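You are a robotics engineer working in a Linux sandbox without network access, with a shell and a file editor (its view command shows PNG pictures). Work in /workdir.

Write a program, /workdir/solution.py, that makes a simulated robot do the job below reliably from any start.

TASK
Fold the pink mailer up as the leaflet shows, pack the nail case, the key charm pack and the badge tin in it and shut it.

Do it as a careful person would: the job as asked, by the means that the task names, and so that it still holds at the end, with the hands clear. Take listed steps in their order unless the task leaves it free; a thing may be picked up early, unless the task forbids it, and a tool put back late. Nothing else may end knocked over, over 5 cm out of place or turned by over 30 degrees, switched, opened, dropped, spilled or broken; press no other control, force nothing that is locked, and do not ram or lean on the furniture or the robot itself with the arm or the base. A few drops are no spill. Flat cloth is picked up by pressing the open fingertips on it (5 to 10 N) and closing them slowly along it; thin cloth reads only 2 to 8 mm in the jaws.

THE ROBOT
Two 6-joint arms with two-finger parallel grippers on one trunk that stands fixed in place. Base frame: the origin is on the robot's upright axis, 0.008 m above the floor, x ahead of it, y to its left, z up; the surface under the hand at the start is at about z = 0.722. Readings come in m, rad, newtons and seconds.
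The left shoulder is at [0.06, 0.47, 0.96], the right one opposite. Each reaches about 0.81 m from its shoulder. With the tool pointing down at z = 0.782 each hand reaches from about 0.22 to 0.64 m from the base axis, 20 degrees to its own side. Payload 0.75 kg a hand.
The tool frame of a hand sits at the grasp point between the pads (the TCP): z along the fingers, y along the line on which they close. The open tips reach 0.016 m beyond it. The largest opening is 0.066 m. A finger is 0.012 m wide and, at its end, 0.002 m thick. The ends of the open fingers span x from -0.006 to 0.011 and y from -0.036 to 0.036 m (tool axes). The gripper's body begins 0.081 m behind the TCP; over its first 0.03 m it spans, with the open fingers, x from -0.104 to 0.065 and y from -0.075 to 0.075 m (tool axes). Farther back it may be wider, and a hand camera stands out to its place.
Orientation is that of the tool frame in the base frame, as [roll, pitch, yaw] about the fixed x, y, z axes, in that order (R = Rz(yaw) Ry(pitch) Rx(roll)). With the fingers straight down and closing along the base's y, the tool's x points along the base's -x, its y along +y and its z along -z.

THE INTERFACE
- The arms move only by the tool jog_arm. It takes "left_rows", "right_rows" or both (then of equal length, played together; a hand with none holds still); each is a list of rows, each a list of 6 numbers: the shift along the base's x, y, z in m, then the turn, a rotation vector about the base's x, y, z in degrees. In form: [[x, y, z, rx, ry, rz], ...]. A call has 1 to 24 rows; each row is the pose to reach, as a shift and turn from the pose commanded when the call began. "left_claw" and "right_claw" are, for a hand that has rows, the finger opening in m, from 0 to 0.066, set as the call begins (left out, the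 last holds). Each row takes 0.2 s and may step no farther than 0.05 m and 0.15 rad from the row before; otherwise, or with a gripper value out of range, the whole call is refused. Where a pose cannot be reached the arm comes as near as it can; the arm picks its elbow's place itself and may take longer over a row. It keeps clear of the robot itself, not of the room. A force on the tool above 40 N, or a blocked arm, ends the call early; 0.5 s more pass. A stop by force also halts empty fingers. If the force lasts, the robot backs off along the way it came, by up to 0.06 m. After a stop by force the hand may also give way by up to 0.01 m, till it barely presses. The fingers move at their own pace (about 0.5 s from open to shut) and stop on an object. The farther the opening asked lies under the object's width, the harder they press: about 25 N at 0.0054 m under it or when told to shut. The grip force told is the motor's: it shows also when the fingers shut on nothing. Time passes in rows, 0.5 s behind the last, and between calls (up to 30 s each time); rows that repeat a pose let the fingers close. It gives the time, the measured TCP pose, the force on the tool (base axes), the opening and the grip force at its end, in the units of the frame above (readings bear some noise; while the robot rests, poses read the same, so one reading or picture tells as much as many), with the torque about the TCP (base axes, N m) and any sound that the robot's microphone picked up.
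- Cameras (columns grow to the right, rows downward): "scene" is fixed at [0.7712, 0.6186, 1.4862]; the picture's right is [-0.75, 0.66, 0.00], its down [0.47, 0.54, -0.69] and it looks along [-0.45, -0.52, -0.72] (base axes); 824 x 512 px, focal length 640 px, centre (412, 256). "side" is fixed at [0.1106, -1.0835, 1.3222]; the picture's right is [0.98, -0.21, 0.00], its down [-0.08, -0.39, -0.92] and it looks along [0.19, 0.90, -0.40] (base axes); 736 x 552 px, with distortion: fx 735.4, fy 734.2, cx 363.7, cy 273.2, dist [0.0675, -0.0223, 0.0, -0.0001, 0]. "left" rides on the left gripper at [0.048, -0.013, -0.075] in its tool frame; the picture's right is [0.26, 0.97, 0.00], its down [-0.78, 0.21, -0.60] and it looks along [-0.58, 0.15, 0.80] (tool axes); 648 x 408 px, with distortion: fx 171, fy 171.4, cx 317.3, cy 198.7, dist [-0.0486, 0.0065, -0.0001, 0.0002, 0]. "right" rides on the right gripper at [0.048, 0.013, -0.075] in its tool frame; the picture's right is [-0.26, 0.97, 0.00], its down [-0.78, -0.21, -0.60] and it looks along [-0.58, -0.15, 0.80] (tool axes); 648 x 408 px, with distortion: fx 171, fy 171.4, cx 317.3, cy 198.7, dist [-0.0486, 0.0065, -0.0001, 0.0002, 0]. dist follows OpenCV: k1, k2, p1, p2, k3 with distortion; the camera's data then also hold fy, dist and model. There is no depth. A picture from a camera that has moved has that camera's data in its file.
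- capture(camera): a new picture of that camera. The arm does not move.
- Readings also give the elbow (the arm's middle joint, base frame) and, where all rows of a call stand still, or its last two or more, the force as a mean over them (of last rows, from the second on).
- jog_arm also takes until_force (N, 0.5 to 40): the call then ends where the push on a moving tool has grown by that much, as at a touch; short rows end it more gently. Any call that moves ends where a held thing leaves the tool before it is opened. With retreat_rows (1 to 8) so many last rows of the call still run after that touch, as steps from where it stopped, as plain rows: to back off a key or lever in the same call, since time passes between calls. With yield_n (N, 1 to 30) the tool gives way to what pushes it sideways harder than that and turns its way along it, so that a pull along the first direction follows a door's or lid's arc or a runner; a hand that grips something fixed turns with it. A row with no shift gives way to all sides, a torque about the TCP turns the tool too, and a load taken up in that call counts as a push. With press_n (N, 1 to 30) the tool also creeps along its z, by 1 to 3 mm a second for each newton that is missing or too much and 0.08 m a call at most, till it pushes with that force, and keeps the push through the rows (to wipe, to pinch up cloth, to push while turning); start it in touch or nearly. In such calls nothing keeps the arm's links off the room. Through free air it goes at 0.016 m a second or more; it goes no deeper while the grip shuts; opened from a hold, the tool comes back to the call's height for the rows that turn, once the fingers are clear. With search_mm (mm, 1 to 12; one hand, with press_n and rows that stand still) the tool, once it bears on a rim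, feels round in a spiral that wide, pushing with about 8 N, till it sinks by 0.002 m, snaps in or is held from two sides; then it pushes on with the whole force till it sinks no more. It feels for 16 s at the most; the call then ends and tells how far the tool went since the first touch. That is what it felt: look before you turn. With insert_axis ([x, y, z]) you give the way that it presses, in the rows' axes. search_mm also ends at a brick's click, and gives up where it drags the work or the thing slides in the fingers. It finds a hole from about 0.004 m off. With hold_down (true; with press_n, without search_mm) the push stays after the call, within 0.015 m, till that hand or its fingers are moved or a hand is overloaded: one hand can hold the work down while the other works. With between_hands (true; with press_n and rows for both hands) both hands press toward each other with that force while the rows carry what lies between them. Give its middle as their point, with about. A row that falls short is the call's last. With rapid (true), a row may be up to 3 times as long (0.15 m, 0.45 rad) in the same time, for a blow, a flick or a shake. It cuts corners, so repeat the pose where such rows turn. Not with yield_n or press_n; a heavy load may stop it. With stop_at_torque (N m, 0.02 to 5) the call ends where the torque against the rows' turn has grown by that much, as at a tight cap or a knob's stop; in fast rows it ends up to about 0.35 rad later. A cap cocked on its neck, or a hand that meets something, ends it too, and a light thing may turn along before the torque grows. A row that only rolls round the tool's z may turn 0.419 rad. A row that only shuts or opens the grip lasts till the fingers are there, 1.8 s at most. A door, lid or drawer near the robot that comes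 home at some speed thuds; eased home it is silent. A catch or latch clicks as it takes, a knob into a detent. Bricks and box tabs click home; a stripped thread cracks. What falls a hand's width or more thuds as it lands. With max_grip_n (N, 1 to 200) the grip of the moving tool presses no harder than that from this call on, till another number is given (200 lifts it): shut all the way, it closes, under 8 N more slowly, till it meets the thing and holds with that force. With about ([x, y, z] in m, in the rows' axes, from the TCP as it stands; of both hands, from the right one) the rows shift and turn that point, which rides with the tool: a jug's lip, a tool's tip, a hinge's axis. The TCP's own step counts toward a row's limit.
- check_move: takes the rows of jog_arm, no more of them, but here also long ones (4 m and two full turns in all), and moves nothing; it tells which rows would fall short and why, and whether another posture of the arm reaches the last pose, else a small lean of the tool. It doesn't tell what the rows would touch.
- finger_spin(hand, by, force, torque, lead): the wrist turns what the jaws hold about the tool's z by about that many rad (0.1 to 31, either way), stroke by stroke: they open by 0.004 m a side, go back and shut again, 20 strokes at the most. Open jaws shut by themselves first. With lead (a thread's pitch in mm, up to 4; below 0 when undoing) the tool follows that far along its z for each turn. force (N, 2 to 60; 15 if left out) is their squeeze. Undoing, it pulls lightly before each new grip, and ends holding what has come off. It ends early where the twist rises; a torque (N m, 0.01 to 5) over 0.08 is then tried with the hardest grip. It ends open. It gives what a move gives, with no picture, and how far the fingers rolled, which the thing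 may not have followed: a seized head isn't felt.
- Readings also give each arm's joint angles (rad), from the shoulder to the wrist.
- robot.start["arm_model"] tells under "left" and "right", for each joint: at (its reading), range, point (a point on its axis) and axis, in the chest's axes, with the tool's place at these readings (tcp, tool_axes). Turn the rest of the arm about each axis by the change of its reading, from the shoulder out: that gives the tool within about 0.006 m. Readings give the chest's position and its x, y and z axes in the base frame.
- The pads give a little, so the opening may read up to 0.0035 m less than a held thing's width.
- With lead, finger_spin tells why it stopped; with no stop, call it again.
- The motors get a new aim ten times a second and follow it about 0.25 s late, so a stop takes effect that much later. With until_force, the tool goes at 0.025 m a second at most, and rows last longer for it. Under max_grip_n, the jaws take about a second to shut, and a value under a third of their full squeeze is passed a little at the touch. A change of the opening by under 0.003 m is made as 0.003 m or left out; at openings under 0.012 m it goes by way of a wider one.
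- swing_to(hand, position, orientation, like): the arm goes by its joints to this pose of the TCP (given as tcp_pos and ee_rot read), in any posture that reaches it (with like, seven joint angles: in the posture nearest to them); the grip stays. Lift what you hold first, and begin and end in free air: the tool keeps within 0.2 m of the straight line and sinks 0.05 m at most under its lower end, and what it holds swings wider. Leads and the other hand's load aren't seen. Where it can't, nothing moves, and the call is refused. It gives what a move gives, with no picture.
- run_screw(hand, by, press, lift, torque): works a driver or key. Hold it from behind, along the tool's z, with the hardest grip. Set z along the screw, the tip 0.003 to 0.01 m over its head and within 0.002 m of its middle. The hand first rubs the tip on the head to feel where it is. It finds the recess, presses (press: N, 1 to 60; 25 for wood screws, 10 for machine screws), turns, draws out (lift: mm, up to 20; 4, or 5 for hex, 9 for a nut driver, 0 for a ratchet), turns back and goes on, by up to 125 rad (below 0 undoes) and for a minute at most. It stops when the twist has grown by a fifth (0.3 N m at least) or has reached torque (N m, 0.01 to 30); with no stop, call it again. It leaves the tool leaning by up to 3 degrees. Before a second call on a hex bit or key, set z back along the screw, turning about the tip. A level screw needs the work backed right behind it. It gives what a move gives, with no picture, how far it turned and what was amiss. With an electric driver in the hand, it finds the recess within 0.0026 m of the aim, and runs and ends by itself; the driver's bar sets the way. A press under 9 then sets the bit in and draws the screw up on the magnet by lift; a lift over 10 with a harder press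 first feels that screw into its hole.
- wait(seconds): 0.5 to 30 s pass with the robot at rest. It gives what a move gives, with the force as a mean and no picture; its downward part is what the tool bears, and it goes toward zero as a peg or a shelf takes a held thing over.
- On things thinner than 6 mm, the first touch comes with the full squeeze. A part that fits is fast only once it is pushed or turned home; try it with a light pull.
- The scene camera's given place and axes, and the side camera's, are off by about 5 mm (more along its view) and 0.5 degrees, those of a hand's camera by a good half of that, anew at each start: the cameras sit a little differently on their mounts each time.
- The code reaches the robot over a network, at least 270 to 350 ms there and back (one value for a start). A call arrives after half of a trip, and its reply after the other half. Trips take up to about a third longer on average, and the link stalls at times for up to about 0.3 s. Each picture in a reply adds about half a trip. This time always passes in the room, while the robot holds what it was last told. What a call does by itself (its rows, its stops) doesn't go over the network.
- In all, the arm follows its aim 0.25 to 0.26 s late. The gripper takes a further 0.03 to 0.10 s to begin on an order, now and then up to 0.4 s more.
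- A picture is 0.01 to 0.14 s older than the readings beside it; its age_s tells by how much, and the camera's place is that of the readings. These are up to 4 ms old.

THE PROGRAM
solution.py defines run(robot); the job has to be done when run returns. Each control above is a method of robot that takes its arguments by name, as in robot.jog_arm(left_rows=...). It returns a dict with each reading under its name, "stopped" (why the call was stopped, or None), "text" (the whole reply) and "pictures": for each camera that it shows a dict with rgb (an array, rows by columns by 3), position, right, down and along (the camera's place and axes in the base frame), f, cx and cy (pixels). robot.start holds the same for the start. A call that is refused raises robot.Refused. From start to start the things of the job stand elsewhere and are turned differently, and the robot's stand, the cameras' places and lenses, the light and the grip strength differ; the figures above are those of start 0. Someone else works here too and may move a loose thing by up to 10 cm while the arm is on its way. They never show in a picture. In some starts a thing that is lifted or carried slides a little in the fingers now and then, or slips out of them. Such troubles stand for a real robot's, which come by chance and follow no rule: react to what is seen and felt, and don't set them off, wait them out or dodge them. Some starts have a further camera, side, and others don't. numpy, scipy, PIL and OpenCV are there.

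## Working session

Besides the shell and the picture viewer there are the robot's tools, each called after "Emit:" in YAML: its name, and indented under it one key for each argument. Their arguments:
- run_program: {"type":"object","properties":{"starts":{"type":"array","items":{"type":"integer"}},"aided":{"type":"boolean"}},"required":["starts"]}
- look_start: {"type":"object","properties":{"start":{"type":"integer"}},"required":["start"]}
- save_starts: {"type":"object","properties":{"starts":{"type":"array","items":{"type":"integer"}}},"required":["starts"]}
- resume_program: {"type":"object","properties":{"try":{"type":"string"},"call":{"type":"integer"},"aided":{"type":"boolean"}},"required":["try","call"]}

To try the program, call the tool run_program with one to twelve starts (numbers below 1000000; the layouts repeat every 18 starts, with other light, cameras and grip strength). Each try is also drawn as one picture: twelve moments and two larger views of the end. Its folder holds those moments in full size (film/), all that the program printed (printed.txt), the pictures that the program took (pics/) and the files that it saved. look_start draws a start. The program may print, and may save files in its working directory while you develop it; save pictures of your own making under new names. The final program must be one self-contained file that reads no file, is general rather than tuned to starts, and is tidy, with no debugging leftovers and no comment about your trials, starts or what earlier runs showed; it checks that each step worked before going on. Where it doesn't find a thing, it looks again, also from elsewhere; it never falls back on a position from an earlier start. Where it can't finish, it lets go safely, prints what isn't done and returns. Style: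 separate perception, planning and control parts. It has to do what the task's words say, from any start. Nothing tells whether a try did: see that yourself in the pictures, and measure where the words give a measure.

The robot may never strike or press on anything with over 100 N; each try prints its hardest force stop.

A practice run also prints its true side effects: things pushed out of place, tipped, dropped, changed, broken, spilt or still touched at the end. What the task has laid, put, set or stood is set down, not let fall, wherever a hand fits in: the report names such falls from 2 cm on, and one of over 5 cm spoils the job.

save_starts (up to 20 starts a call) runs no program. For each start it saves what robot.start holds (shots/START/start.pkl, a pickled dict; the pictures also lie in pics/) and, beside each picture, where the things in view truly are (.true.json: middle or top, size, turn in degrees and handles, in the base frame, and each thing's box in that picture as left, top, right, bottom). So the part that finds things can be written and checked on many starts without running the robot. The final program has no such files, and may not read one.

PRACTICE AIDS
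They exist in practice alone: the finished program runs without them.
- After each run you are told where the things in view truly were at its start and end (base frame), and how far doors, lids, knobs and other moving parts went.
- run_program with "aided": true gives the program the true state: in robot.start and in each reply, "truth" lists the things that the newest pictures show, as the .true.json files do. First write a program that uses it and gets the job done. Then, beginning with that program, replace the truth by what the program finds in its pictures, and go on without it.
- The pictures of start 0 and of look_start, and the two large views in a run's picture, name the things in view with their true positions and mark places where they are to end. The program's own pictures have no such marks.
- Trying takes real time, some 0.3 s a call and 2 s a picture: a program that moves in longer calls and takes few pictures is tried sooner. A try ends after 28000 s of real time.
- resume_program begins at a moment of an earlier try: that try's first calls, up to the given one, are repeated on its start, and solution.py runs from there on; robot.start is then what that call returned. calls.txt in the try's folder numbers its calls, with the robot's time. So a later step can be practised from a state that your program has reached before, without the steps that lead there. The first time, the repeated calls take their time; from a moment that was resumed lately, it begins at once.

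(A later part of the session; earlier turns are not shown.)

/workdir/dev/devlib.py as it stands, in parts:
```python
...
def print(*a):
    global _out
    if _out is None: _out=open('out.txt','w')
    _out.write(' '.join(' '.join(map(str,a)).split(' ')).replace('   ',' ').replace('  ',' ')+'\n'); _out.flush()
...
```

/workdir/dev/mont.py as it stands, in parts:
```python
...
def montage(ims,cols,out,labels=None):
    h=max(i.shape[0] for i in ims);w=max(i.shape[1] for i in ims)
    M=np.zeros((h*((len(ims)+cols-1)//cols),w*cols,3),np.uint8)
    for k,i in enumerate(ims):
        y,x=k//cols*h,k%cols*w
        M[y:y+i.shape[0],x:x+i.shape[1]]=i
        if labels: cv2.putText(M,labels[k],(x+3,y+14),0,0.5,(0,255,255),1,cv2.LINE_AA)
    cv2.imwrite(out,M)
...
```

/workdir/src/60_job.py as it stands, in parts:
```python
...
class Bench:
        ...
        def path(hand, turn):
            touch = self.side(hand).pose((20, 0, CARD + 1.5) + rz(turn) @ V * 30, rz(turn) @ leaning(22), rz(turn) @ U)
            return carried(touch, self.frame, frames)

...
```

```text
truly, parts that move: pink mailer left back ear turns from 90 (shut) to 0 (open) degrees: 0 at the start, -31.3 to 165.9 on the way, 89.5 at the end; pink mailer left outer wall turns from 90 (shut) to 0 (open) degrees: -0 at the start, -0.2 to 90.4 on the way, 89.6 at the end; pink mailer left wall top turns from 90 (shut) to 0 (open) degrees: 0 at the start, -2.9 to 99.5 on the way, 82.4 at the end; pink mailer left inner wall turns from 90 (shut) to 0 (open) degrees: 0 at the start, 0 to 108.6 on the way, 96.8 at the end; pink mailer left lid wing turns from 90 (shut) to 0 (open) degrees: 0 at the start, 0 to 162.3 on the way, 89.1 at the end; pink mailer back wall turns from 90 (shut) to 0 (open) degrees: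 -0 at the start, -0 to 107.5 on the way, 91.1 at the end; pink mailer left front ear turns from 90 (shut) to 0 (open) degrees: -0 at the start, -7 to 170.1 on the way, 89.5 at the end; pink mailer lid turns from 90 (shut) to 0 (open) degrees: -0 at the start, -0.7 to 91.1 on the way, 91.1 at the end
Could not pack the nail case: stopped in row 18 (right hand): the held thing left the tool; the commanded pose is now the measured one.
Could not pack the nail case: stopped in row 4 (right hand): the held thing left the tool; the commanded pose is now the measured one.
The mailer is folded, packed and shut.

start 129: the program ran to its end; ended at 1143 s after 541 calls; force stops 0; side effects: none; picture: runs/050_start129/film.png
truly, at the start (base frame, m): pink mailer middle [0.275, 0.033, 0.738], turned -79.0 degrees; nail case middle [0.278, -0.298, 0.745], turned -39.0 degrees; pink mailer inside top [0.279, 0.034, 0.739], turned -79.0 degrees; key charm pack middle [0.461, -0.309, 0.745], turned -143.0 degrees; badge tin middle [0.245, 0.447, 0.745], turned -73.0 degrees; pink mailer left back ear middle [0.338, 0.169, 0.738], turned to 0.0 degrees (shut 90.0, open 0.0); pink mailer left lid wing middle [0.43, 0.176, 0.738], turned to 0.0 degrees (shut 90.0, open 0.0); pink mailer right inner wall middle [0.314, -0.162, 0.738], turned to 0.0 degrees (shut 90.0, open 0.0); pink mailer right wall top middle [0.307, -0.129, 0.738], turned to 0.0 degrees (shut 90.0, open 0.0); pink mailer back wall middle [0.364, 0.051, 0.738], turned to -0.0 degrees (shut 90.0, open 0.0); pink mailer lid middle [0.451, 0.068, 0.738], turned to -0.0 degrees (shut 90.0, open 0.0); pink mailer right outer wall middle [0.3, -0.094, 0.738], turned to -0.0 degrees (shut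 90.0, open 0.0); pink mailer left outer wall middle [0.249, 0.161, 0.738], turned to -0.0 degrees (shut 90.0, open 0.0); pink mailer right back ear middle [0.386, -0.068, 0.738], turned to 0.0 degrees (shut 90.0, open 0.0); pink mailer left wall top middle [0.243, 0.195, 0.738], turned to 0.0 degrees (shut 90.0, open 0.0); pink mailer left inner wall middle [0.236, 0.228, 0.738], turned to 0.0 degrees (shut 90.0, open 0.0)
truly, at the end (base frame, m): pink mailer middle [0.386, 0.062, 0.738], turned -90.0 degrees; nail case middle [0.387, 0.003, 0.748], turned -2.0 degrees; pink mailer inside top [0.39, 0.062, 0.739], turned -90.0 degrees; key charm pack middle [0.385, 0.114, 0.748], turned -89.0 degrees; badge tin middle [0.388, 0.058, 0.748], turned 168.0 degrees; pink mailer right wall top middle [0.386, -0.033, 0.801], turned to 84.6 degrees (shut 90.0, open 0.0); pink mailer left wall top middle [0.387, 0.157, 0.801], turned to 81.3 degrees (shut 90.0, open 0.0); pink mailer right lid wing middle [0.387, -0.026, 0.775], turned to 89.1 degrees (shut 90.0, open 0.0); pink mailer right outer wall middle [0.386, -0.037, 0.77], turned to 89.6 degrees (shut 90.0, open 0.0); pink mailer left lid wing middle [0.387, 0.149, 0.775], turned to 89.1 degrees (shut 90.0, open 0.0); pink mailer left outer wall middle [0.387, 0.16, 0.77], turned to 89.6 degrees (shut 90.0, open 0.0); pink mailer right front ear middle [0.353, -0.033, 0.768], turned to 89.5 degrees (shut 90.0, open 0.0); pink mailer left front ear middle [0.353, 0.157, 0.768], turned to 89.5 degrees (shut 90.0, open 0.0); pink mailer right inner wall middle [0.386, -0.03, 0.77], turned to 94.7 degrees (shut 90.0, open 0.0); pink mailer left inner wall middle [0.387, 0.153, 0.771], turned to 98.0 degrees (shut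 90.0, open 0.0); pink mailer right back ear middle [0.418, -0.033, 0.767], turned to 89.5 degrees (shut 90.0, open 0.0)
truly, parts that move: pink mailer left back ear turns from 90 (shut) to 0 (open) degrees: 0 at the start, -34.3 to 164.2 on the way, 89.5 at the end; pink mailer left lid wing turns from 90 (shut) to 0 (open) degrees: 0 at the start, 0 to 162.2 on the way, 89.1 at the end; pink mailer right inner wall turns from 90 (shut) to 0 (open) degrees: 0 at the start, 0 to 112.2 on the way, 94.7 at the end; pink mailer right wall top turns from 90 (shut) to 0 (open) degrees: 0 at the start, -3.6 to 97.7 on the way, 84.6 at the end; pink mailer back wall turns from 90 (shut) to 0 (open) degrees: -0 at the start, -0 to 91.2 on the way, 91.1 at the end; pink mailer lid turns from 90 (shut) to 0 (open) degrees: -0 at the start, -0.9 to 91.1 on the way, 91.1 at the end; pink mailer right outer wall turns from 90 (shut) to 0 (open) degrees: -0 at the start, -5 to 90.4 on the way, 89.6 at the end; pink mailer left outer wall turns from 90 (shut) to 0 (open) degrees: -0 at the start, -0 to 90.4 on the way, 89.6 at the end
The mailer is folded, packed and shut.

start 130: the program ran to its end; ended at 1053 s after 505 calls; force stops 0; side effects: none; picture: runs/050_start130/film.png
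truly, at the start (base frame, m): pink mailer middle [0.324, -0.076, 0.73], turned -106.0 degrees; nail case middle [0.558, -0.39, 0.737], turned 48.0 degrees; pink mailer inside top [0.328, -0.077, 0.731], turned -106.0 degrees; key charm pack middle [0.464, -0.508, 0.737], turned 174.0 degrees; badge tin middle [0.437, 0.218, 0.737], turned 78.0 degrees; pink mailer left outer wall middle [0.359, 0.049, 0.73], turned to -0.0 degrees (shut 90.0, open 0.0); pink mailer right inner wall middle [0.27, -0.268, 0.73], turned to 0.0 degrees (shut 90.0, open 0.0); pink mailer left wall top middle [0.368, 0.083, 0.73], turned to 0.0 degrees (shut 90.0, open 0.0); pink mailer left back ear middle [0.442, 0.017, 0.73], turned to 0.0 degrees (shut 90.0, open 0.0); pink mailer right wall top middle [0.279, -0.235, 0.73], turned to 0.0 degrees (shut 90.0, open 0.0); pink mailer left front ear middle [0.271, 0.065, 0.73], turned to -0.0 degrees (shut 90.0, open 0.0); pink mailer back wall middle [0.411, -0.101, 0.73], turned to -0.0 degrees (shut 90.0, open 0.0); pink mailer right back ear middle [0.377, -0.217, 0.73], turned to 0.0 degrees (shut 90.0, open 0.0); pink mailer left inner wall middle [0.378, 0.116, 0.73], turned to 0.0 degrees (shut 90.0, open 0.0); pink mailer front wall middle [0.237, -0.052, 0.73], turned to 0.0 degrees (shut 90.0, open 0.0); pink mailer right outer wall middle [0.289, -0.201, 0.73], turned to -0.0 degrees (shut 90.0, open 0.0)
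truly, at the end (base frame, m): pink mailer middle [0.395, 0.077, 0.73], turned -91.0 degrees; nail case middle [0.378, -0.127, 0.737], turned 2.0 degrees; pink mailer inside top [0.399, 0.077, 0.731], turned -91.0 degrees; key charm pack middle [0.464, -0.508, 0.737], turned 174.0 degrees; badge tin middle [0.464, 0.307, 0.737], turned 78.0 degrees; pink mailer left lid wing middle [0.457, 0.186, 0.851], turned to 0.1 degrees (shut 90.0, open 0.0); pink mailer right lid wing middle [0.455, -0.034, 0.851], turned to 0.0 degrees (shut 90.0, open 0.0); pink mailer left wall top middle [0.396, 0.172, 0.793], turned to 81.4 degrees (shut 90.0, open 0.0); pink mailer right wall top middle [0.395, -0.018, 0.793], turned to 81.1 degrees (shut 90.0, open 0.0); pink mailer tuck flap middle [0.458, 0.076, 0.935], turned to 0.0 degrees (shut 90.0, open 0.0); pink mailer left outer wall middle [0.396, 0.175, 0.761], turned to 89.6 degrees (shut 90.0, open 0.0); pink mailer right outer wall middle [0.394, -0.022, 0.761], turned to 89.6 degrees (shut 90.0, open 0.0); pink mailer left front ear middle [0.364, 0.172, 0.76], turned to 89.5 degrees (shut 90.0, open 0.0); pink mailer left inner wall middle [0.396, 0.168, 0.763], turned to 97.9 degrees (shut 90.0, open 0.0); pink mailer right front ear middle [0.362, -0.018, 0.76], turned to 89.5 degrees (shut 90.0, open 0.0); pink mailer right inner wall middle [0.395, -0.015, 0.763], turned to 98.2 degrees (shut 90.0, open 0.0)
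truly, parts that move: pink mailer left outer wall turns from 90 (shut) to 0 (open) degrees: -0 at the start, -0.4 to 90.4 on the way, 89.6 at the end; pink mailer right inner wall turns from 90 (shut) to 0 (open) degrees: 0 at the start, 0 to 111.4 on the way, 98.2 at the end; pink mailer left wall top turns from 90 (shut) to 0 (open) degrees: 0 at the start, -3.5 to 99.3 on the way, 81.4 at the end; pink mailer left back ear turns from 90 (shut) to 0 (open) degrees: 0 at the start, -33.7 to 166 on the way, 89.5 at the end; pink mailer right wall top turns from 90 (shut) to 0 (open) degrees: 0 at the start, -3.5 to 94.6 on the way, 81.1 at the end; pink mailer left front ear turns from 90 (shut) to 0 (open) degrees: -0 at the start, -5.8 to 170.3 on the way, 89.5 at the end; pink mailer back wall turns from 90 (shut) to 0 (open) degrees: -0 at the start, -0 to 89.4 on the way, 89.4 at the end; pink mailer right back ear turns from 90 (shut) to 0 (open) degrees: 0 at the start, -29.2 to 158.1 on the way, 89.5 at the end
Could not pack the nail case: stopped in row 9 (right hand): the held thing left the tool; the commanded pose is now the measured one.
Could not pack the nail case: the nail case lay too close to the mailer.
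Could not pack the nail case: the right hand cannot reach [0.376 0.08  0.841].
Could not pack the nail case: the right hand cannot reach [0.376 0.08  0.841].
Not done: pack the nail case; pack the key charm pack; pack the badge tin; bend the lid's left flaps; bend the lid's right flaps; shut the lid.

start 131: the program ran to its end; ended at 1246 s after 607 calls; force stops 0; side effects: none; picture: runs/050_start131/film.png
truly, at the start (base frame, m): pink mailer middle [0.304, -0.131, 0.722], turned -89.0 degrees; nail case middle [0.506, -0.362, 0.729], turned -59.0 degrees; pink mailer inside top [0.308, -0.13, 0.724], turned -89.0 degrees; key charm pack middle [0.491, -0.496, 0.73], turned -3.0 degrees; badge tin middle [0.348, 0.3, 0.73], turned 143.0 degrees; pink mailer right inner wall middle [0.309, -0.33, 0.722], turned to 0.0 degrees (shut 90.0, open 0.0); pink mailer right wall top middle [0.308, -0.295, 0.722], turned to 0.0 degrees (shut 90.0, open 0.0); pink mailer right outer wall middle [0.307, -0.26, 0.722], turned to -0.0 degrees (shut 90.0, open 0.0); pink mailer right front ear middle [0.218, -0.254, 0.722], turned to -0.0 degrees (shut 90.0, open 0.0); pink mailer right back ear middle [0.396, -0.249, 0.722], turned to 0.0 degrees (shut 90.0, open 0.0); pink mailer left wall top middle [0.3, 0.034, 0.722], turned to 0.0 degrees (shut 90.0, open 0.0); pink mailer left outer wall middle [0.301, -0.001, 0.722], turned to -0.0 degrees (shut 90.0, open 0.0); pink mailer left inner wall middle [0.299, 0.069, 0.722], turned to 0.0 degrees (shut 90.0, open 0.0); pink mailer left front ear middle [0.212, -0.012, 0.722], turned to -0.0 degrees (shut 90.0, open 0.0); pink mailer left back ear middle [0.39, -0.007, 0.722], turned to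 0.0 degrees (shut 90.0, open 0.0); pink mailer right lid wing middle [0.487, -0.236, 0.722], turned to 0.0 degrees (shut 90.0, open 0.0)
truly, at the end (base frame, m): pink mailer middle [0.388, 0.062, 0.722], turned -91.0 degrees; nail case middle [0.384, 0.011, 0.732], turned -3.0 degrees; pink mailer inside top [0.392, 0.062, 0.724], turned -91.0 degrees; key charm pack middle [0.39, 0.121, 0.733], turned -92.0 degrees; badge tin middle [0.388, 0.063, 0.733], turned 99.0 degrees; pink mailer right wall top middle [0.386, -0.033, 0.786], turned to 81.2 degrees (shut 90.0, open 0.0); pink mailer left wall top middle [0.39, 0.157, 0.786], turned to 82.5 degrees (shut 90.0, open 0.0); pink mailer right lid wing middle [0.387, -0.026, 0.759], turned to 89.1 degrees (shut 90.0, open 0.0); pink mailer right outer wall middle [0.386, -0.037, 0.754], turned to 89.6 degrees (shut 90.0, open 0.0); pink mailer right front ear middle [0.353, -0.033, 0.753], turned to 89.5 degrees (shut 90.0, open 0.0); pink mailer right inner wall middle [0.386, -0.03, 0.755], turned to 98.1 degrees (shut 90.0, open 0.0); pink mailer left lid wing middle [0.391, 0.149, 0.76], turned to 89.1 degrees (shut 90.0, open 0.0); pink mailer left outer wall middle [0.39, 0.16, 0.754], turned to 89.6 degrees (shut 90.0, open 0.0); pink mailer left front ear middle [0.357, 0.157, 0.753], turned to 89.5 degrees (shut 90.0, open 0.0); pink mailer left inner wall middle [0.39, 0.153, 0.755], turned to 96.8 degrees (shut 90.0, open 0.0); pink mailer right back ear middle [0.418, -0.034, 0.752], turned to 89.5 degrees (shut 90.0, open 0.0)
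truly, parts that move: pink mailer right inner wall turns from 90 (shut) to 0 (open) degrees: 0 at the start, 0 to 109.3 on the way, 98.1 at the end; pink mailer right wall top turns from 90 (shut) to 0 (open) degrees: 0 at the start, -3.5 to 94.6 on the way, 81.2 at the end; pink mailer right outer wall turns from 90 (shut) to 0 (open) degrees: -0 at the start, -3.6 to 90.5 on the way, 89.6 at the end; pink mailer right front ear turns from 90 (shut) to 0 (open) degrees: -0 at the start, -6.4 to 171.1 on the way, 89.5 at the end; pink mailer right back ear turns from 90 (shut) to 0 (open) degrees: 0 at the start, -27.8 to 167.2 on the way, 89.5 at the end; pink mailer left wall top turns from 90 (shut) to 0 (open) degrees: 0 at the start, -3.2 to 99.3 on the way, 82.5 at the end; pink mailer left outer wall turns from 90 (shut) to 0 (open) degrees: -0 at the start, -0 to 90.4 on the way, 89.6 at the end; pink mailer left inner wall turns from 90 (shut) to 0 (open) degrees: 0 at the start, 0 to 107.3 on the way, 96.8 at the end
The mailer is folded, packed and shut.

start 132: the program ran to its end; ended at 1209 s after 558 calls; force stops 0; side effects: none; picture: runs/050_start132/film.png
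truly, at the start (base frame, m): pink mailer middle [0.34, 0.013, 0.723], turned -80.0 degrees; nail case middle [0.275, -0.37, 0.73], turned -12.0 degrees; pink mailer inside top [0.343, 0.014, 0.724], turned -80.0 degrees; key charm pack middle [0.588, -0.197, 0.73], turned 133.0 degrees; badge tin middle [0.375, 0.449, 0.73], turned -134.0 degrees; pink mailer right inner wall middle [0.375, -0.183, 0.723], turned to 0.0 degrees (shut 90.0, open 0.0); pink mailer right wall top middle [0.369, -0.149, 0.723], turned to 0.0 degrees (shut 90.0, open 0.0); pink mailer right outer wall middle [0.363, -0.115, 0.723], turned to -0.0 degrees (shut 90.0, open 0.0); pink mailer right back ear middle [0.449, -0.09, 0.723], turned to 0.0 degrees (shut 90.0, open 0.0); pink mailer left outer wall middle [0.316, 0.141, 0.723], turned to -0.0 degrees (shut 90.0, open 0.0); pink mailer left back ear middle [0.406, 0.148, 0.723], turned to 0.0 degrees (shut 90.0, open 0.0); pink mailer left wall top middle [0.31, 0.175, 0.723], turned to 0.0 degrees (shut 90.0, open 0.0); pink mailer back wall middle [0.429, 0.029, 0.723], turned to -0.0 degrees (shut 90.0, open 0.0); pink mailer right front ear middle [0.273, -0.122, 0.723], turned to -0.0 degrees (shut 90.0, open 0.0); pink mailer left front ear middle [0.23, 0.116, 0.723], turned to -0.0 degrees (shut 90.0, open 0.0); pink mailer left inner wall middle [0.304, 0.209, 0.723], turned to 0.0 degrees (shut 90.0, open 0.0)
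truly, at the end (base frame, m): pink mailer middle [0.39, 0.064, 0.723], turned -89.0 degrees; nail case middle [0.394, 0.011, 0.733], turned -179.0 degrees; pink mailer inside top [0.394, 0.064, 0.724], turned -89.0 degrees; key charm pack middle [0.388, 0.121, 0.733], turned 91.0 degrees; badge tin middle [0.394, 0.063, 0.733], turned 152.0 degrees; pink mailer right wall top middle [0.391, -0.031, 0.786], turned to 87.3 degrees (shut 90.0, open 0.0); pink mailer left wall top middle [0.389, 0.16, 0.786], turned to 81.3 degrees (shut 90.0, open 0.0); pink mailer right lid wing middle [0.391, -0.023, 0.76], turned to 89.0 degrees (shut 90.0, open 0.0); pink mailer right outer wall middle [0.391, -0.034, 0.754], turned to 89.6 degrees (shut 90.0, open 0.0); pink mailer left lid wing middle [0.39, 0.152, 0.76], turned to 89.1 degrees (shut 90.0, open 0.0); pink mailer right front ear middle [0.358, -0.031, 0.753], turned to 89.6 degrees (shut 90.0, open 0.0); pink mailer left outer wall middle [0.389, 0.163, 0.754], turned to 89.6 degrees (shut 90.0, open 0.0); pink mailer right inner wall middle [0.391, -0.027, 0.755], turned to 92.0 degrees (shut 90.0, open 0.0); pink mailer left front ear middle [0.356, 0.159, 0.753], turned to 89.5 degrees (shut 90.0, open 0.0); pink mailer left inner wall middle [0.389, 0.156, 0.756], turned to 98.0 degrees (shut 90.0, open 0.0); pink mailer left back ear middle [0.421, 0.16, 0.752], turned to 89.5 degrees (shut 90.0, open 0.0)
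truly, parts that move: pink mailer right inner wall turns from 90 (shut) to 0 (open) degrees: 0 at the start, 0 to 109.9 on the way, 92 at the end; pink mailer right wall top turns from 90 (shut) to 0 (open) degrees: 0 at the start, -3.2 to 98.9 on the way, 87.3 at the end; pink mailer right outer wall turns from 90 (shut) to 0 (open) degrees: -0 at the start, -3.2 to 90.5 on the way, 89.6 at the end; pink mailer right back ear turns from 90 (shut) to 0 (open) degrees: 0 at the start, -27.8 to 164.1 on the way, 89.5 at the end; pink mailer left outer wall turns from 90 (shut) to 0 (open) degrees: -0 at the start, -0 to 90.4 on the way, 89.6 at the end; pink mailer left back ear turns from 90 (shut) to 0 (open) degrees: 0 at the start, -33.3 to 164 on the way, 89.5 at the end; pink mailer left wall top turns from 90 (shut) to 0 (open) degrees: 0 at the start, -3.6 to 99.2 on the way, 81.3 at the end; pink mailer back wall turns from 90 (shut) to 0 (open) degrees: -0 at the start, -0 to 91.2 on the way, 91.1 at the end
The mailer is folded, packed and shut.

start 133: the program ran to its end; ended at 1260 s after 592 calls; force stops 1, the hardest at 40 N; side effects: none; picture: runs/050_start133/film.png
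truly, at the start (base frame, m): pink mailer middle [0.271, -0.224, 0.722], turned -95.0 degrees; nail case middle [0.564, -0.458, 0.729], turned -72.0 degrees; pink mailer inside top [0.275, -0.224, 0.723], turned -95.0 degrees; key charm pack middle [0.394, -0.465, 0.729], turned -107.0 degrees; badge tin middle [0.39, 0.253, 0.729], turned -84.0 degrees; pink mailer left wall top middle [0.285, -0.06, 0.722], turned to 0.0 degrees (shut 90.0, open 0.0); pink mailer left inner wall middle [0.288, -0.026, 0.722], turned to 0.0 degrees (shut 90.0, open 0.0); pink mailer left outer wall middle [0.282, -0.094, 0.722], turned to -0.0 degrees (shut 90.0, open 0.0); pink mailer left front ear middle [0.193, -0.096, 0.722], turned to -0.0 degrees (shut 90.0, open 0.0); pink mailer left back ear middle [0.371, -0.111, 0.722], turned to 0.0 degrees (shut 90.0, open 0.0); pink mailer left lid wing middle [0.46, -0.13, 0.722], turned to 0.0 degrees (shut 90.0, open 0.0); pink mailer front wall middle [0.181, -0.216, 0.722], turned to 0.0 degrees (shut 90.0, open 0.0); pink mailer back wall middle [0.362, -0.232, 0.722], turned to -0.0 degrees (shut 90.0, open 0.0); pink mailer right back ear middle [0.35, -0.352, 0.722], turned to 0.0 degrees (shut 90.0, open 0.0); pink mailer right inner wall middle [0.254, -0.422, 0.722], turned to 0.0 degrees (shut 90.0, open 0.0); pink mailer right lid wing middle [0.441, -0.349, 0.722], turned to 0.0 degrees (shut 90.0, open 0.0)
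truly, at the end (base frame, m): pink mailer middle [0.37, 0.07, 0.722], turned -87.0 degrees; nail case middle [0.375, 0.007, 0.732], turned 4.0 degrees; pink mailer inside top [0.374, 0.07, 0.723], turned -87.0 degrees; key charm pack middle [0.372, 0.126, 0.732], turned 93.0 degrees; badge tin middle [0.371, 0.064, 0.732], turned -97.0 degrees; pink mailer right wall top middle [0.374, -0.025, 0.785], turned to 81.9 degrees (shut 90.0, open 0.0); pink mailer left wall top middle [0.366, 0.165, 0.785], turned to 80.9 degrees (shut 90.0, open 0.0); pink mailer right lid wing middle [0.374, -0.018, 0.759], turned to 89.1 degrees (shut 90.0, open 0.0); pink mailer right outer wall middle [0.374, -0.029, 0.753], turned to 89.6 degrees (shut 90.0, open 0.0); pink mailer right front ear middle [0.341, -0.027, 0.752], turned to 89.5 degrees (shut 90.0, open 0.0); pink mailer right inner wall middle [0.374, -0.022, 0.755], turned to 97.4 degrees (shut 90.0, open 0.0); pink mailer left lid wing middle [0.367, 0.156, 0.759], turned to 90.6 degrees (shut 90.0, open 0.0); pink mailer left outer wall middle [0.366, 0.168, 0.753], turned to 89.6 degrees (shut 90.0, open 0.0); pink mailer left front ear middle [0.333, 0.163, 0.752], turned to 89.5 degrees (shut 90.0, open 0.0); pink mailer left inner wall middle [0.366, 0.161, 0.755], turned to 98.4 degrees (shut 90.0, open 0.0); pink mailer right back ear middle [0.406, -0.024, 0.751], turned to 89.5 degrees (shut 90.0, open 0.0)
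truly, parts that move: pink mailer left wall top turns from 90 (shut) to 0 (open) degrees: 0 at the start, -3.2 to 99.4 on the way, 80.9 at the end; pink mailer left inner wall turns from 90 (shut) to 0 (open) degrees: 0 at the start, 0 to 107.9 on the way, 98.4 at the end; pink mailer left outer wall turns from 90 (shut) to 0 (open) degrees: -0 at the start, -0.2 to 90.4 on the way, 89.6 at the end; pink mailer left front ear turns from 90 (shut) to 0 (open) degrees: -0 at the start, -7.1 to 170.5 on the way, 89.5 at the end; pink mailer left back ear turns from 90 (shut) to 0 (open) degrees: 0 at the start, -32.9 to 163.7 on the way, 89.5 at the end; pink mailer left lid wing turns from 90 (shut) to 0 (open) degrees: 0 at the start, 0 to 162.5 on the way, 90.6 at the end; pink mailer front wall turns from 90 (shut) to 0 (open) degrees: 0 at the start, 0 to 140.2 on the way, 89.2 at the end; pink mailer back wall turns from 90 (shut) to 0 (open) degrees: -0 at the start, -0 to 107 on the way, 91.1 at the end
Could not shut the lid: stopped in row 3 (left hand): the force on the tool passed its limit at 40 N (the readings are from after the stop); the commanded pose is now the measured one.
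The mailer is folded, packed and shut.

start 134: the program ran to its end; ended at 1185 s after 547 calls; force stops 0; side effects: none; picture: runs/050_start134/film.png
truly, at the start (base frame, m): pink mailer middle [0.322, 0.01, 0.73], turned -88.0 degrees; nail case middle [0.356, -0.318, 0.737], turned 114.0 degrees; pink mailer inside top [0.326, 0.01, 0.731], turned -88.0 degrees; key charm pack middle [0.466, -0.349, 0.737], turned 92.0 degrees; badge tin middle [0.431, 0.263, 0.737], turned 9.0 degrees; pink mailer right inner wall middle [0.33, -0.189, 0.73], turned to 0.0 degrees (shut 90.0, open 0.0); pink mailer right wall top middle [0.328, -0.155, 0.73], turned to 0.0 degrees (shut 90.0, open 0.0); pink mailer right back ear middle [0.416, -0.108, 0.73], turned to 0.0 degrees (shut 90.0, open 0.0); pink mailer right outer wall middle [0.327, -0.12, 0.73], turned to -0.0 degrees (shut 90.0, open 0.0); pink mailer back wall middle [0.412, 0.014, 0.73], turned to -0.0 degrees (shut 90.0, open 0.0); pink mailer left outer wall middle [0.316, 0.14, 0.73], turned to -0.0 degrees (shut 90.0, open 0.0); pink mailer left back ear middle [0.406, 0.135, 0.73], turned to 0.0 degrees (shut 90.0, open 0.0); pink mailer right lid wing middle [0.506, -0.093, 0.73], turned to 0.0 degrees (shut 90.0, open 0.0); pink mailer left wall top middle [0.315, 0.175, 0.73], turned to 0.0 degrees (shut 90.0, open 0.0); pink mailer front wall middle [0.232, 0.006, 0.73], turned to -0.0 degrees (shut 90.0, open 0.0); pink mailer left front ear middle [0.228, 0.127, 0.73], turned to -0.0 degrees (shut 90.0, open 0.0)
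truly, at the end (base frame, m): pink mailer middle [0.388, 0.064, 0.73], turned -89.0 degrees; nail case middle [0.392, 0.008, 0.74], turned -180.0 degrees; pink mailer inside top [0.392, 0.064, 0.731], turned -89.0 degrees; key charm pack middle [0.389, 0.12, 0.74], turned -89.0 degrees; badge tin middle [0.392, 0.06, 0.74], turned -6.0 degrees; pink mailer right wall top middle [0.389, -0.031, 0.793], turned to 81.2 degrees (shut 90.0, open 0.0); pink mailer left wall top middle [0.387, 0.159, 0.793], turned to 84.2 degrees (shut 90.0, open 0.0); pink mailer right lid wing middle [0.39, -0.023, 0.767], turned to 89.0 degrees (shut 90.0, open 0.0); pink mailer right outer wall middle [0.389, -0.034, 0.761], turned to 89.6 degrees (shut 90.0, open 0.0); pink mailer right front ear middle [0.356, -0.031, 0.76], turned to 89.5 degrees (shut 90.0, open 0.0); pink mailer left lid wing middle [0.388, 0.151, 0.767], turned to 89.1 degrees (shut 90.0, open 0.0); pink mailer left outer wall middle [0.387, 0.163, 0.761], turned to 89.6 degrees (shut 90.0, open 0.0); pink mailer right inner wall middle [0.389, -0.027, 0.763], turned to 98.1 degrees (shut 90.0, open 0.0); pink mailer left front ear middle [0.354, 0.159, 0.76], turned to 89.5 degrees (shut 90.0, open 0.0); pink mailer left inner wall middle [0.387, 0.155, 0.762], turned to 95.1 degrees (shut 90.0, open 0.0); pink mailer right back ear middle [0.422, -0.031, 0.759], turned to 89.5 degrees (shut 90.0, open 0.0)
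truly, parts that move: pink mailer right inner wall turns from 90 (shut) to 0 (open) degrees: 0 at the start, 0 to 114.5 on the way, 98.1 at the end; pink mailer right wall top turns from 90 (shut) to 0 (open) degrees: 0 at the start, -3.8 to 95.9 on the way, 81.2 at the end; pink mailer right back ear turns from 90 (shut) to 0 (open) degrees: 0 at the start, -28.8 to 166.3 on the way, 89.5 at the end; pink mailer right outer wall turns from 90 (shut) to 0 (open) degrees: -0 at the start, -6.3 to 90.4 on the way, 89.6 at the end; pink mailer back wall turns from 90 (shut) to 0 (open) degrees: -0 at the start, -0 to 91.2 on the way, 91.1 at the end; pink mailer left outer wall turns from 90 (shut) to 0 (open) degrees: -0 at the start, -0.1 to 90.4 on the way, 89.6 at the end; pink mailer left back ear turns from 90 (shut) to 0 (open) degrees: 0 at the start, -34.9 to 168.5 on the way, 89.5 at the end; pink mailer right lid wing turns from 90 (shut) to 0 (open) degrees: 0 at the start, 0 to 167.8 on the way, 89 at the end
The mailer is folded, packed and shut.

start 135: the program ran to its end; ended at 1165 s after 556 calls; force stops 0; side effects: none; picture: runs/050_start135/film.png
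truly, at the start (base frame, m): pink mailer middle [0.353, 0.04, 0.736], turned -129.0 degrees; nail case middle [0.293, -0.339, 0.743], turned 48.0 degrees; pink mailer inside top [0.356, 0.037, 0.737], turned -129.0 degrees; key charm pack middle [0.583, -0.27, 0.743], turned 23.0 degrees; badge tin middle [0.382, 0.378, 0.743], turned 92.0 degrees; pink mailer left front ear middle [0.359, 0.19, 0.736], turned to -0.0 degrees (shut 90.0, open 0.0); pink mailer front wall middle [0.282, 0.096, 0.736], turned to 0.0 degrees (shut 90.0, open 0.0); pink mailer right back ear middle [0.346, -0.11, 0.736], turned to 0.0 degrees (shut 90.0, open 0.0); pink mailer left outer wall middle [0.434, 0.141, 0.736], turned to -0.0 degrees (shut 90.0, open 0.0); pink mailer right wall top middle [0.249, -0.089, 0.736], turned to 0.0 degrees (shut 90.0, open 0.0); pink mailer right outer wall middle [0.271, -0.061, 0.736], turned to -0.0 degrees (shut 90.0, open 0.0); pink mailer right lid wing middle [0.424, -0.159, 0.736], turned to 0.0 degrees (shut 90.0, open 0.0); pink mailer right inner wall middle [0.228, -0.115, 0.736], turned to 0.0 degrees (shut 90.0, open 0.0); pink mailer left wall top middle [0.456, 0.168, 0.736], turned to 0.0 degrees (shut 90.0, open 0.0); pink mailer left inner wall middle [0.477, 0.195, 0.736], turned to 0.0 degrees (shut 90.0, open 0.0); pink mailer back wall middle [0.423, -0.017, 0.736], turned to -0.0 degrees (shut 90.0, open 0.0)
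truly, at the end (base frame, m): pink mailer middle [0.388, 0.065, 0.736], turned -90.0 degrees; nail case middle [0.389, 0.008, 0.746], turned 180.0 degrees; pink mailer inside top [0.392, 0.065, 0.737], turned -90.0 degrees; key charm pack middle [0.389, 0.117, 0.746], turned 91.0 degrees; badge tin middle [0.392, 0.06, 0.746], turned 46.0 degrees; pink mailer left wall top middle [0.388, 0.16, 0.799], turned to 81.9 degrees (shut 90.0, open 0.0); pink mailer right wall top middle [0.389, -0.03, 0.799], turned to 81.9 degrees (shut 90.0, open 0.0); pink mailer left lid wing middle [0.388, 0.152, 0.773], turned to 90.5 degrees (shut 90.0, open 0.0); pink mailer left outer wall middle [0.388, 0.163, 0.767], turned to 89.6 degrees (shut 90.0, open 0.0); pink mailer right lid wing middle [0.39, -0.023, 0.773], turned to 89.1 degrees (shut 90.0, open 0.0); pink mailer right outer wall middle [0.389, -0.034, 0.767], turned to 89.6 degrees (shut 90.0, open 0.0); pink mailer left front ear middle [0.355, 0.16, 0.766], turned to 89.5 degrees (shut 90.0, open 0.0); pink mailer left inner wall middle [0.388, 0.156, 0.769], turned to 97.3 degrees (shut 90.0, open 0.0); pink mailer right front ear middle [0.356, -0.031, 0.766], turned to 89.5 degrees (shut 90.0, open 0.0); pink mailer right inner wall middle [0.389, -0.027, 0.769], turned to 97.4 degrees (shut 90.0, open 0.0); pink mailer left back ear middle [0.42, 0.16, 0.765], turned to 89.5 degrees (shut 90.0, open 0.0)
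truly, parts that move: pink mailer left front ear turns from 90 (shut) to 0 (open) degrees: -0 at the start, -5.9 to 172 on the way, 89.5 at the end; pink mailer front wall turns from 90 (shut) to 0 (open) degrees: 0 at the start, 0 to 139.3 on the way, 89.2 at the end; pink mailer right back ear turns from 90 (shut) to 0 (open) degrees: 0 at the start, -29.1 to 166.7 on the way, 89.5 at the end; pink mailer left outer wall turns from 90 (shut) to 0 (open) degrees: -0 at the start, -0 to 90.4 on the way, 89.6 at the end; pink mailer right wall top turns from 90 (shut) to 0 (open) degrees: 0 at the start, -3.4 to 98.9 on the way, 81.9 at the end; pink mailer right outer wall turns from 90 (shut) to 0 (open) degrees: -0 at the start, -3.7 to 90.4 on the way, 89.6 at the end; pink mailer right lid wing turns from 90 (shut) to 0 (open) degrees: 0 at the start, 0 to 166.9 on the way, 89.1 at the end; pink mailer right inner wall turns from 90 (shut) to 0 (open) degrees: 0 at the start, 0 to 109 on the way, 97.4 at the end
The mailer is folded, packed and shut.

start 136: the program ran to its end; ended at 1275 s after 602 calls; force stops 0; side effects: none; picture: runs/050_start136/film.png
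truly, at the start (base frame, m): pink mailer middle [0.393, -0.059, 0.735], turned -24.0 degrees; nail case middle [0.477, -0.506, 0.742], turned 122.0 degrees; pink mailer inside top [0.394, -0.055, 0.736], turned -24.0 degrees; key charm pack middle [0.422, -0.281, 0.742], turned 130.0 degrees; badge tin middle [0.318, 0.264, 0.742], turned 129.0 degrees; pink mailer right front ear middle [0.468, -0.189, 0.735], turned to -0.0 degrees (shut 90.0, open 0.0); pink mailer front wall middle [0.356, -0.141, 0.735], turned to 0.0 degrees (shut 90.0, open 0.0); pink mailer left back ear middle [0.318, 0.072, 0.735], turned to 0.0 degrees (shut 90.0, open 0.0); pink mailer back wall middle [0.429, 0.024, 0.735], turned to -0.0 degrees (shut 90.0, open 0.0); pink mailer left outer wall middle [0.274, -0.006, 0.735], turned to -0.0 degrees (shut 90.0, open 0.0); pink mailer left wall top middle [0.242, 0.008, 0.735], turned to -0.0 degrees (shut 90.0, open 0.0); pink mailer left lid wing middle [0.364, 0.151, 0.735], turned to 0.0 degrees (shut 90.0, open 0.0); pink mailer lid middle [0.465, 0.106, 0.735], turned to -0.0 degrees (shut 90.0, open 0.0); pink mailer left inner wall middle [0.211, 0.022, 0.735], turned to -0.0 degrees (shut 90.0, open 0.0); pink mailer left front ear middle [0.246, -0.091, 0.735], turned to -0.0 degrees (shut 90.0, open 0.0); pink mailer right outer wall middle [0.512, -0.111, 0.735], turned to -0.0 degrees (shut 90.0, open 0.0)
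truly, at the end (base frame, m): pink mailer middle [0.38, 0.059, 0.735], turned -90.0 degrees; nail case middle [0.382, 0.002, 0.745], turned 180.0 degrees; pink mailer inside top [0.384, 0.059, 0.736], turned -90.0 degrees; key charm pack middle [0.38, 0.109, 0.745], turned 89.0 degrees; badge tin middle [0.381, 0.052, 0.746], turned 131.0 degrees; pink mailer right wall top middle [0.379, -0.037, 0.799], turned to 80.6 degrees (shut 90.0, open 0.0); pink mailer left wall top middle [0.38, 0.154, 0.799], turned to 80.7 degrees (shut 90.0, open 0.0); pink mailer right lid wing middle [0.38, -0.029, 0.772], turned to 89.1 degrees (shut 90.0, open 0.0); pink mailer right outer wall middle [0.379, -0.04, 0.767], turned to 89.6 degrees (shut 90.0, open 0.0); pink mailer right front ear middle [0.346, -0.036, 0.766], turned to 89.5 degrees (shut 90.0, open 0.0); pink mailer right inner wall middle [0.379, -0.033, 0.768], turned to 98.7 degrees (shut 90.0, open 0.0); pink mailer left lid wing middle [0.381, 0.146, 0.772], turned to 89.1 degrees (shut 90.0, open 0.0); pink mailer left outer wall middle [0.38, 0.157, 0.767], turned to 89.6 degrees (shut 90.0, open 0.0); pink mailer left front ear middle [0.347, 0.154, 0.766], turned to 89.5 degrees (shut 90.0, open 0.0); pink mailer left inner wall middle [0.38, 0.15, 0.768], turned to 98.5 degrees (shut 90.0, open 0.0); pink mailer right back ear middle [0.411, -0.037, 0.765], turned to 89.5 degrees (shut 90.0, open 0.0)
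truly, parts that move: pink mailer right front ear turns from 90 (shut) to 0 (open) degrees: -0 at the start, -7.6 to 172 on the way, 89.5 at the end; pink mailer front wall turns from 90 (shut) to 0 (open) degrees: 0 at the start, 0 to 140.4 on the way, 89.2 at the end; pink mailer left back ear turns from 90 (shut) to 0 (open) degrees: 0 at the start, -34.3 to 168.2 on the way, 89.5 at the end; pink mailer back wall turns from 90 (shut) to 0 (open) degrees: -0 at the start, -0 to 107.7 on the way, 91.1 at the end; pink mailer left outer wall turns from 90 (shut) to 0 (open) degrees: -0 at the start, -0.1 to 90.4 on the way, 89.6 at the end; pink mailer left wall top turns from 90 (shut) to 0 (open) degrees: -0 at the start, -3.3 to 99.3 on the way, 80.7 at the end; pink mailer left lid wing turns from 90 (shut) to 0 (open) degrees: 0 at the start, 0 to 165.8 on the way, 89.1 at the end; pink mailer lid turns from 90 (shut) to 0 (open) degrees: -0 at the start, -1.8 to 91.1 on the way, 91.1 at the end
The mailer is folded, packed and shut.

start 137: the program ran to its end; ended at 1197 s after 564 calls; force stops 0; side effects: none; picture: runs/050_start137/film.png
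truly, at the start (base frame, m): pink mailer middle [0.329, -0.038, 0.727], turned -92.0 degrees; nail case middle [0.423, -0.422, 0.734], turned -85.0 degrees; pink mailer inside top [0.333, -0.038, 0.729], turned -92.0 degrees; key charm pack middle [0.515, -0.44, 0.735], turned -65.0 degrees; badge tin middle [0.293, 0.294, 0.735], turned 176.0 degrees; pink mailer right inner wall middle [0.323, -0.237, 0.727], turned to 0.0 degrees (shut 90.0, open 0.0); pink mailer right wall top middle [0.324, -0.202, 0.727], turned to 0.0 degrees (shut 90.0, open 0.0); pink mailer right back ear middle [0.414, -0.162, 0.727], turned to 0.0 degrees (shut 90.0, open 0.0); pink mailer right outer wall middle [0.325, -0.167, 0.727], turned to -0.0 degrees (shut 90.0, open 0.0); pink mailer front wall middle [0.239, -0.034, 0.727], turned to 0.0 degrees (shut 90.0, open 0.0); pink mailer left front ear middle [0.245, 0.087, 0.727], turned to -0.0 degrees (shut 90.0, open 0.0); pink mailer left outer wall middle [0.334, 0.092, 0.727], turned to -0.0 degrees (shut 90.0, open 0.0); pink mailer right lid wing middle [0.506, -0.154, 0.727], turned to 0.0 degrees (shut 90.0, open 0.0); pink mailer left wall top middle [0.335, 0.127, 0.727], turned to 0.0 degrees (shut 90.0, open 0.0); pink mailer right front ear middle [0.236, -0.156, 0.727], turned to -0.0 degrees (shut 90.0, open 0.0); pink mailer back wall middle [0.42, -0.041, 0.727], turned to -0.0 degrees (shut 90.0, open 0.0)
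truly, at the end (base frame, m): pink mailer middle [0.384, 0.064, 0.727], turned -90.0 degrees; nail case middle [0.382, 0.008, 0.737], turned -2.0 degrees; pink mailer inside top [0.388, 0.064, 0.729], turned -90.0 degrees; key charm pack middle [0.383, 0.119, 0.738], turned -90.0 degrees; badge tin middle [0.386, 0.063, 0.738], turned -169.0 degrees; pink mailer right wall top middle [0.384, -0.032, 0.791], turned to 81.5 degrees (shut 90.0, open 0.0); pink mailer left wall top middle [0.383, 0.159, 0.791], turned to 80.8 degrees (shut 90.0, open 0.0); pink mailer right lid wing middle [0.384, -0.024, 0.764], turned to 89.1 degrees (shut 90.0, open 0.0); pink mailer right outer wall middle [0.384, -0.035, 0.759], turned to 89.6 degrees (shut 90.0, open 0.0); pink mailer right front ear middle [0.351, -0.032, 0.758], turned to 89.5 degrees (shut 90.0, open 0.0); pink mailer right inner wall middle [0.384, -0.028, 0.76], turned to 97.8 degrees (shut 90.0, open 0.0); pink mailer left outer wall middle [0.383, 0.162, 0.759], turned to 89.6 degrees (shut 90.0, open 0.0); pink mailer left lid wing middle [0.384, 0.15, 0.765], turned to 91.2 degrees (shut 90.0, open 0.0); pink mailer left front ear middle [0.35, 0.159, 0.758], turned to 89.5 degrees (shut 90.0, open 0.0); pink mailer left inner wall middle [0.383, 0.155, 0.76], turned to 98.5 degrees (shut 90.0, open 0.0); pink mailer right back ear middle [0.416, -0.032, 0.757], turned to 89.5 degrees (shut 90.0, open 0.0)
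truly, parts that move: pink mailer right inner wall turns from 90 (shut) to 0 (open) degrees: 0 at the start, 0 to 111.1 on the way, 97.8 at the end; pink mailer right wall top turns from 90 (shut) to 0 (open) degrees: 0 at the start, -3.2 to 98.6 on the way, 81.5 at the end; pink mailer right back ear turns from 90 (shut) to 0 (open) degrees: 0 at the start, -29.3 to 166.3 on the way, 89.5 at the end; pink mailer right outer wall turns from 90 (shut) to 0 (open) degrees: -0 at the start, -4.2 to 90.4 on the way, 89.6 at the end; pink mailer front wall turns from 90 (shut) to 0 (open) degrees: 0 at the start, 0 to 139.7 on the way, 89.2 at the end; pink mailer left front ear turns from 90 (shut) to 0 (open) degrees: -0 at the start, -6.5 to 170.3 on the way, 89.5 at the end; pink mailer left outer wall turns from 90 (shut) to 0 (open) degrees: -0 at the start, -0.3 to 90.4 on the way, 89.6 at the end; pink mailer right lid wing turns from 90 (shut) to 0 (open) degrees: 0 at the start, 0 to 164.6 on the way, 89.1 at the end
The mailer is folded, packed and shut.
```

```bash
cd /workdir && cp solution.py dev/final_050.py; ls runs/050_start130 runs/050_start130/film; cat dev/mont.py; tail -30 runs/050_start130/calls.txt | cut -c1-200; python3 -c "
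from PIL import Image
print(Image.open('runs/050_start130/film.png').size)"
```

```text
runs/050_start130:
calls.txt
film
film.png
pics
printed.txt
solution.py

runs/050_start130/film:
00_0s.png
01_35s.png
02_75s.png
03_128s.png
04_173s.png
05_248s.png
06_366s.png
07_511s.png
08_666s.png
09_827s.png
10_948s.png
11_1053s.png
import sys,glob,cv2,numpy as np
def montage(ims,cols,out,labels=None):
    h=max(i.shape[0] for i in ims);w=max(i.shape[1] for i in ims)
    M=np.zeros((h*((len(ims)+cols-1)//cols),w*cols,3),np.uint8)
    for k,i in enumerate(ims):
        y,x=k//cols*h,k%cols*w
        M[y:y+i.shape[0],x:x+i.shape[1]]=i
        if labels: cv2.putText(M,labels[k],(x+3,y+14),0,0.5,(0,255,255),1,cv2.LINE_AA)
    cv2.imwrite(out,M)
if __name__=='__main__':
    cols=int(sys.argv[1]);sc=float(sys.argv[2]);fs=sys.argv[3:]
    crop=None
    if ',' in fs[0]: crop=list(map(int,fs[0].split(',')));fs=fs[1:]
    ims=[cv2.imread(f) for f in fs]
    if crop: ims=[i[crop[1]:crop[3],crop[0]:crop[2]] for i in ims]
    ims=[cv2.resize(i,None,fx=sc,fy=sc,interpolation=cv2.INTER_AREA if sc<1 else cv2.INTER_CUBIC) for i in ims]
    montage(ims,cols,'/workdir/view/a.png',[f.split('/')[-3][-9:]+' '+f.split('/')[-1][:-4] for f in fs])
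476 1005.0 s jog_arm
477 1005.3 s capture
478 1009.3 s jog_arm
479 1010.8 s jog_arm
480 1012.0 s jog_arm
481 1013.7 s jog_arm
482 1014.8 s jog_arm
483 1015.9 s swing_to
484 1017.3 s jog_arm
485 1018.5 s jog_arm
486 1020.4 s jog_arm
487 1021.9 s jog_arm
488 1023.9 s jog_arm
489 1027.3 s jog_arm
490 1028.4 s swing_to
491 1029.7 s jog_arm
492 1030.0 s capture
493 1033.6 s jog_arm
494 1035.0 s jog_arm
495 1036.3 s jog_arm
496 1037.7 s jog_arm
497 1038.8 s jog_arm
498 1039.9 s swing_to
499 1041.4 s jog_arm
500 1042.6 s jog_arm
501 1044.5 s jog_arm
502 1045.9 s jog_arm
503 1047.8 s jog_arm
504 1051.3 s jog_arm
505 1052.4 s swing_to
(1280, 1000)
```

View /workdir/runs/050_start130/film.png

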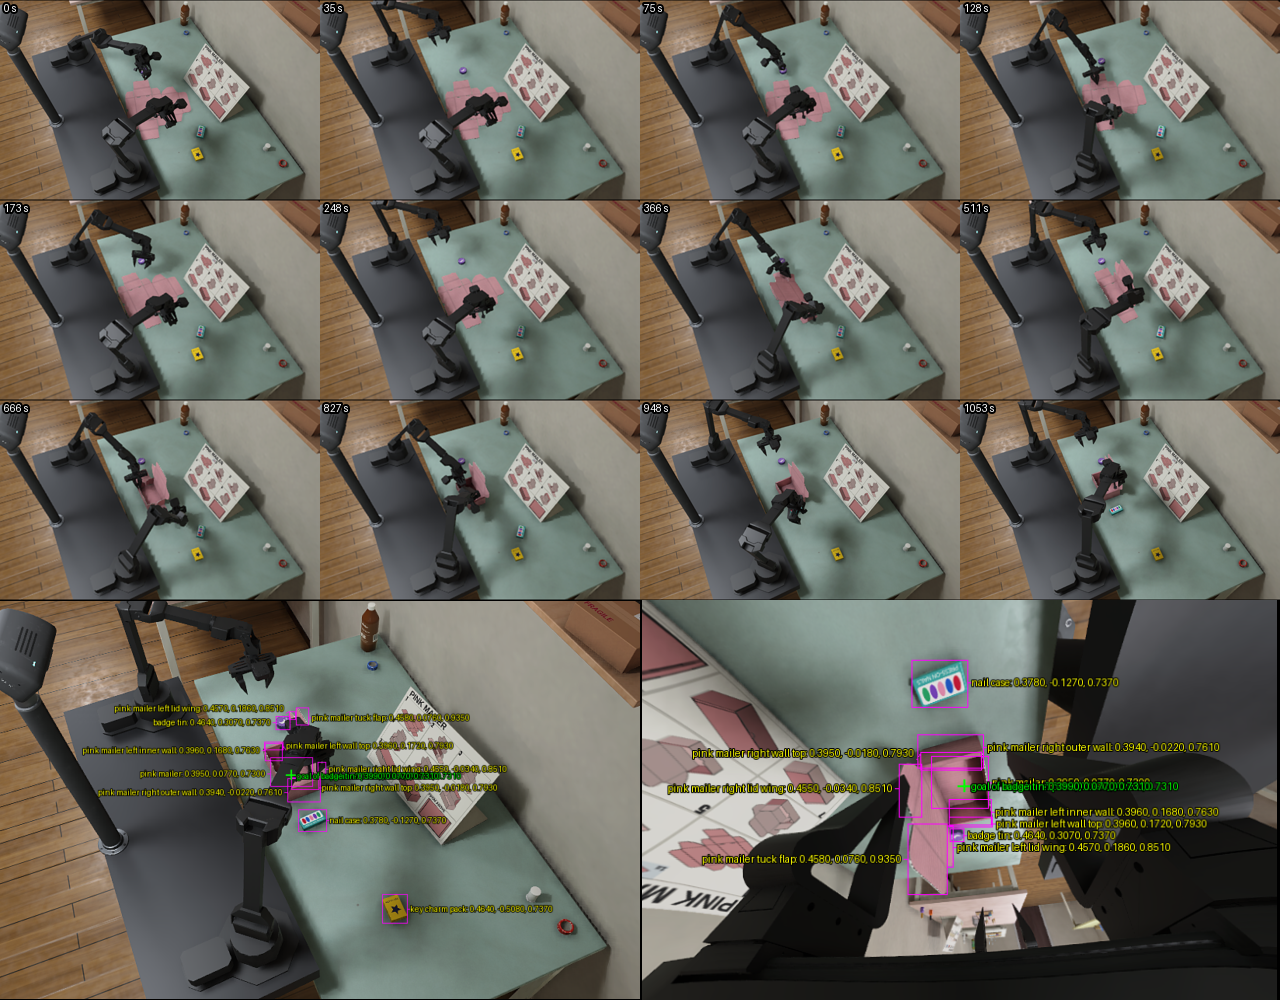

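```bash
cd /workdir && cat > dev/ends.py <<'E'
import sys,glob,cv2,numpy as np
sys.path.insert(0,'/workdir/dev')
from mont import montage
ims=[];lab=[]
for d in sorted(glob.glob(f'/workdir/runs/{sys.argv[1]}_start*')):
    f=sorted(glob.glob(d+'/film/*.png'))[-1]
    im=cv2.imread(f); b,g,r=[im[...,k].astype(float) for k in range(3)]
    m=((r-g>18)&(abs(b-g)<14)&(b>=g-3)&(r>90)).astype(np.float32)
    m=cv2.GaussianBlur(m,(0,0),12); y,x=np.unravel_index(m.argmax(),m.shape)
    y=int(np.clip(y,60,im.shape[0]-60));x=int(np.clip(x,75,im.shape[1]-75))
    ims.append(cv2.resize(im[y-60:y+60,x-75:x+75],None,fx=2.1,fy=2.1,interpolation=cv2.INTER_CUBIC));lab.append(d[-8:])
montage(ims,4,'/workdir/view/a.png',lab)
E
python3 dev/ends.py 050; tail -62 runs/050_start133/calls.txt | tr '\n' ';' | cut -c1-1600; ls runs/050_start133/pics | tail -24 | grep png
```

```text
531 1150.8 s jog_arm;532 1152.7 s jog_arm;533 1153.8 s jog_arm;534 1155.0 s jog_arm;535 1157.0 s jog_arm;536 1159.4 s jog_arm;537 1161.6 s jog_arm;538 1163.5 s jog_arm;539 1165.5 s jog_arm;540 1167.6 s jog_arm;541 1169.6 s jog_arm;542 1171.3 s jog_arm;543 1173.4 s jog_arm;544 1174.7 s jog_arm;545 1176.2 s jog_arm;546 1177.7 s jog_arm;547 1178.9 s jog_arm;548 1180.9 s jog_arm;549 1182.5 s jog_arm;550 1185.0 s jog_arm;551 1186.6 s jog_arm;552 1187.7 s swing_to;553 1189.2 s jog_arm;554 1190.7 s jog_arm;555 1192.5 s jog_arm;556 1194.0 s jog_arm;557 1196.2 s jog_arm;558 1200.6 s jog_arm;559 1201.7 s swing_to;560 1203.2 s jog_arm;561 1203.6 s capture;562 1205.4 s jog_arm;563 1205.9 s capture;564 1211.9 s jog_arm;565 1214.8 s jog_arm;566 1216.2 s jog_arm;567 1217.7 s jog_arm;568 1218.1 s capture;569 1220.8 s jog_arm;570 1222.6 s jog_arm;571 1223.9 s jog_arm;572 1224.9 s jog_arm;573 1226.2 s jog_arm;574 1227.4 s jog_arm;575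 1228.9 s jog_arm;576 1230.9 s jog_arm;577 1232.3 s jog_arm;578 1233.9 s jog_arm;579 1236.3 s jog_arm;580 1237.6 s jog_arm;581 1239.1 s jog_arm;582 1240.5 s jog_arm;583 1242.0 s jog_arm;584 1244.3 s jog_arm;585 1247.2 s jog_arm;586 1248.7 s jog_arm;587 1249.2 s capture;588 1251.0 s jog_arm;589 1252.5 s jog_arm;590 1255.2 s jog_arm;591 1259.7 s jog_arm;592 1260.0 s capture;
552_right.png
554_left.png
561_right.png
570_right.png
577_left.png
579_right.png
584_left.png
616_left.png
618_right.png
623_left.png
642_left.png
648_right.png
```

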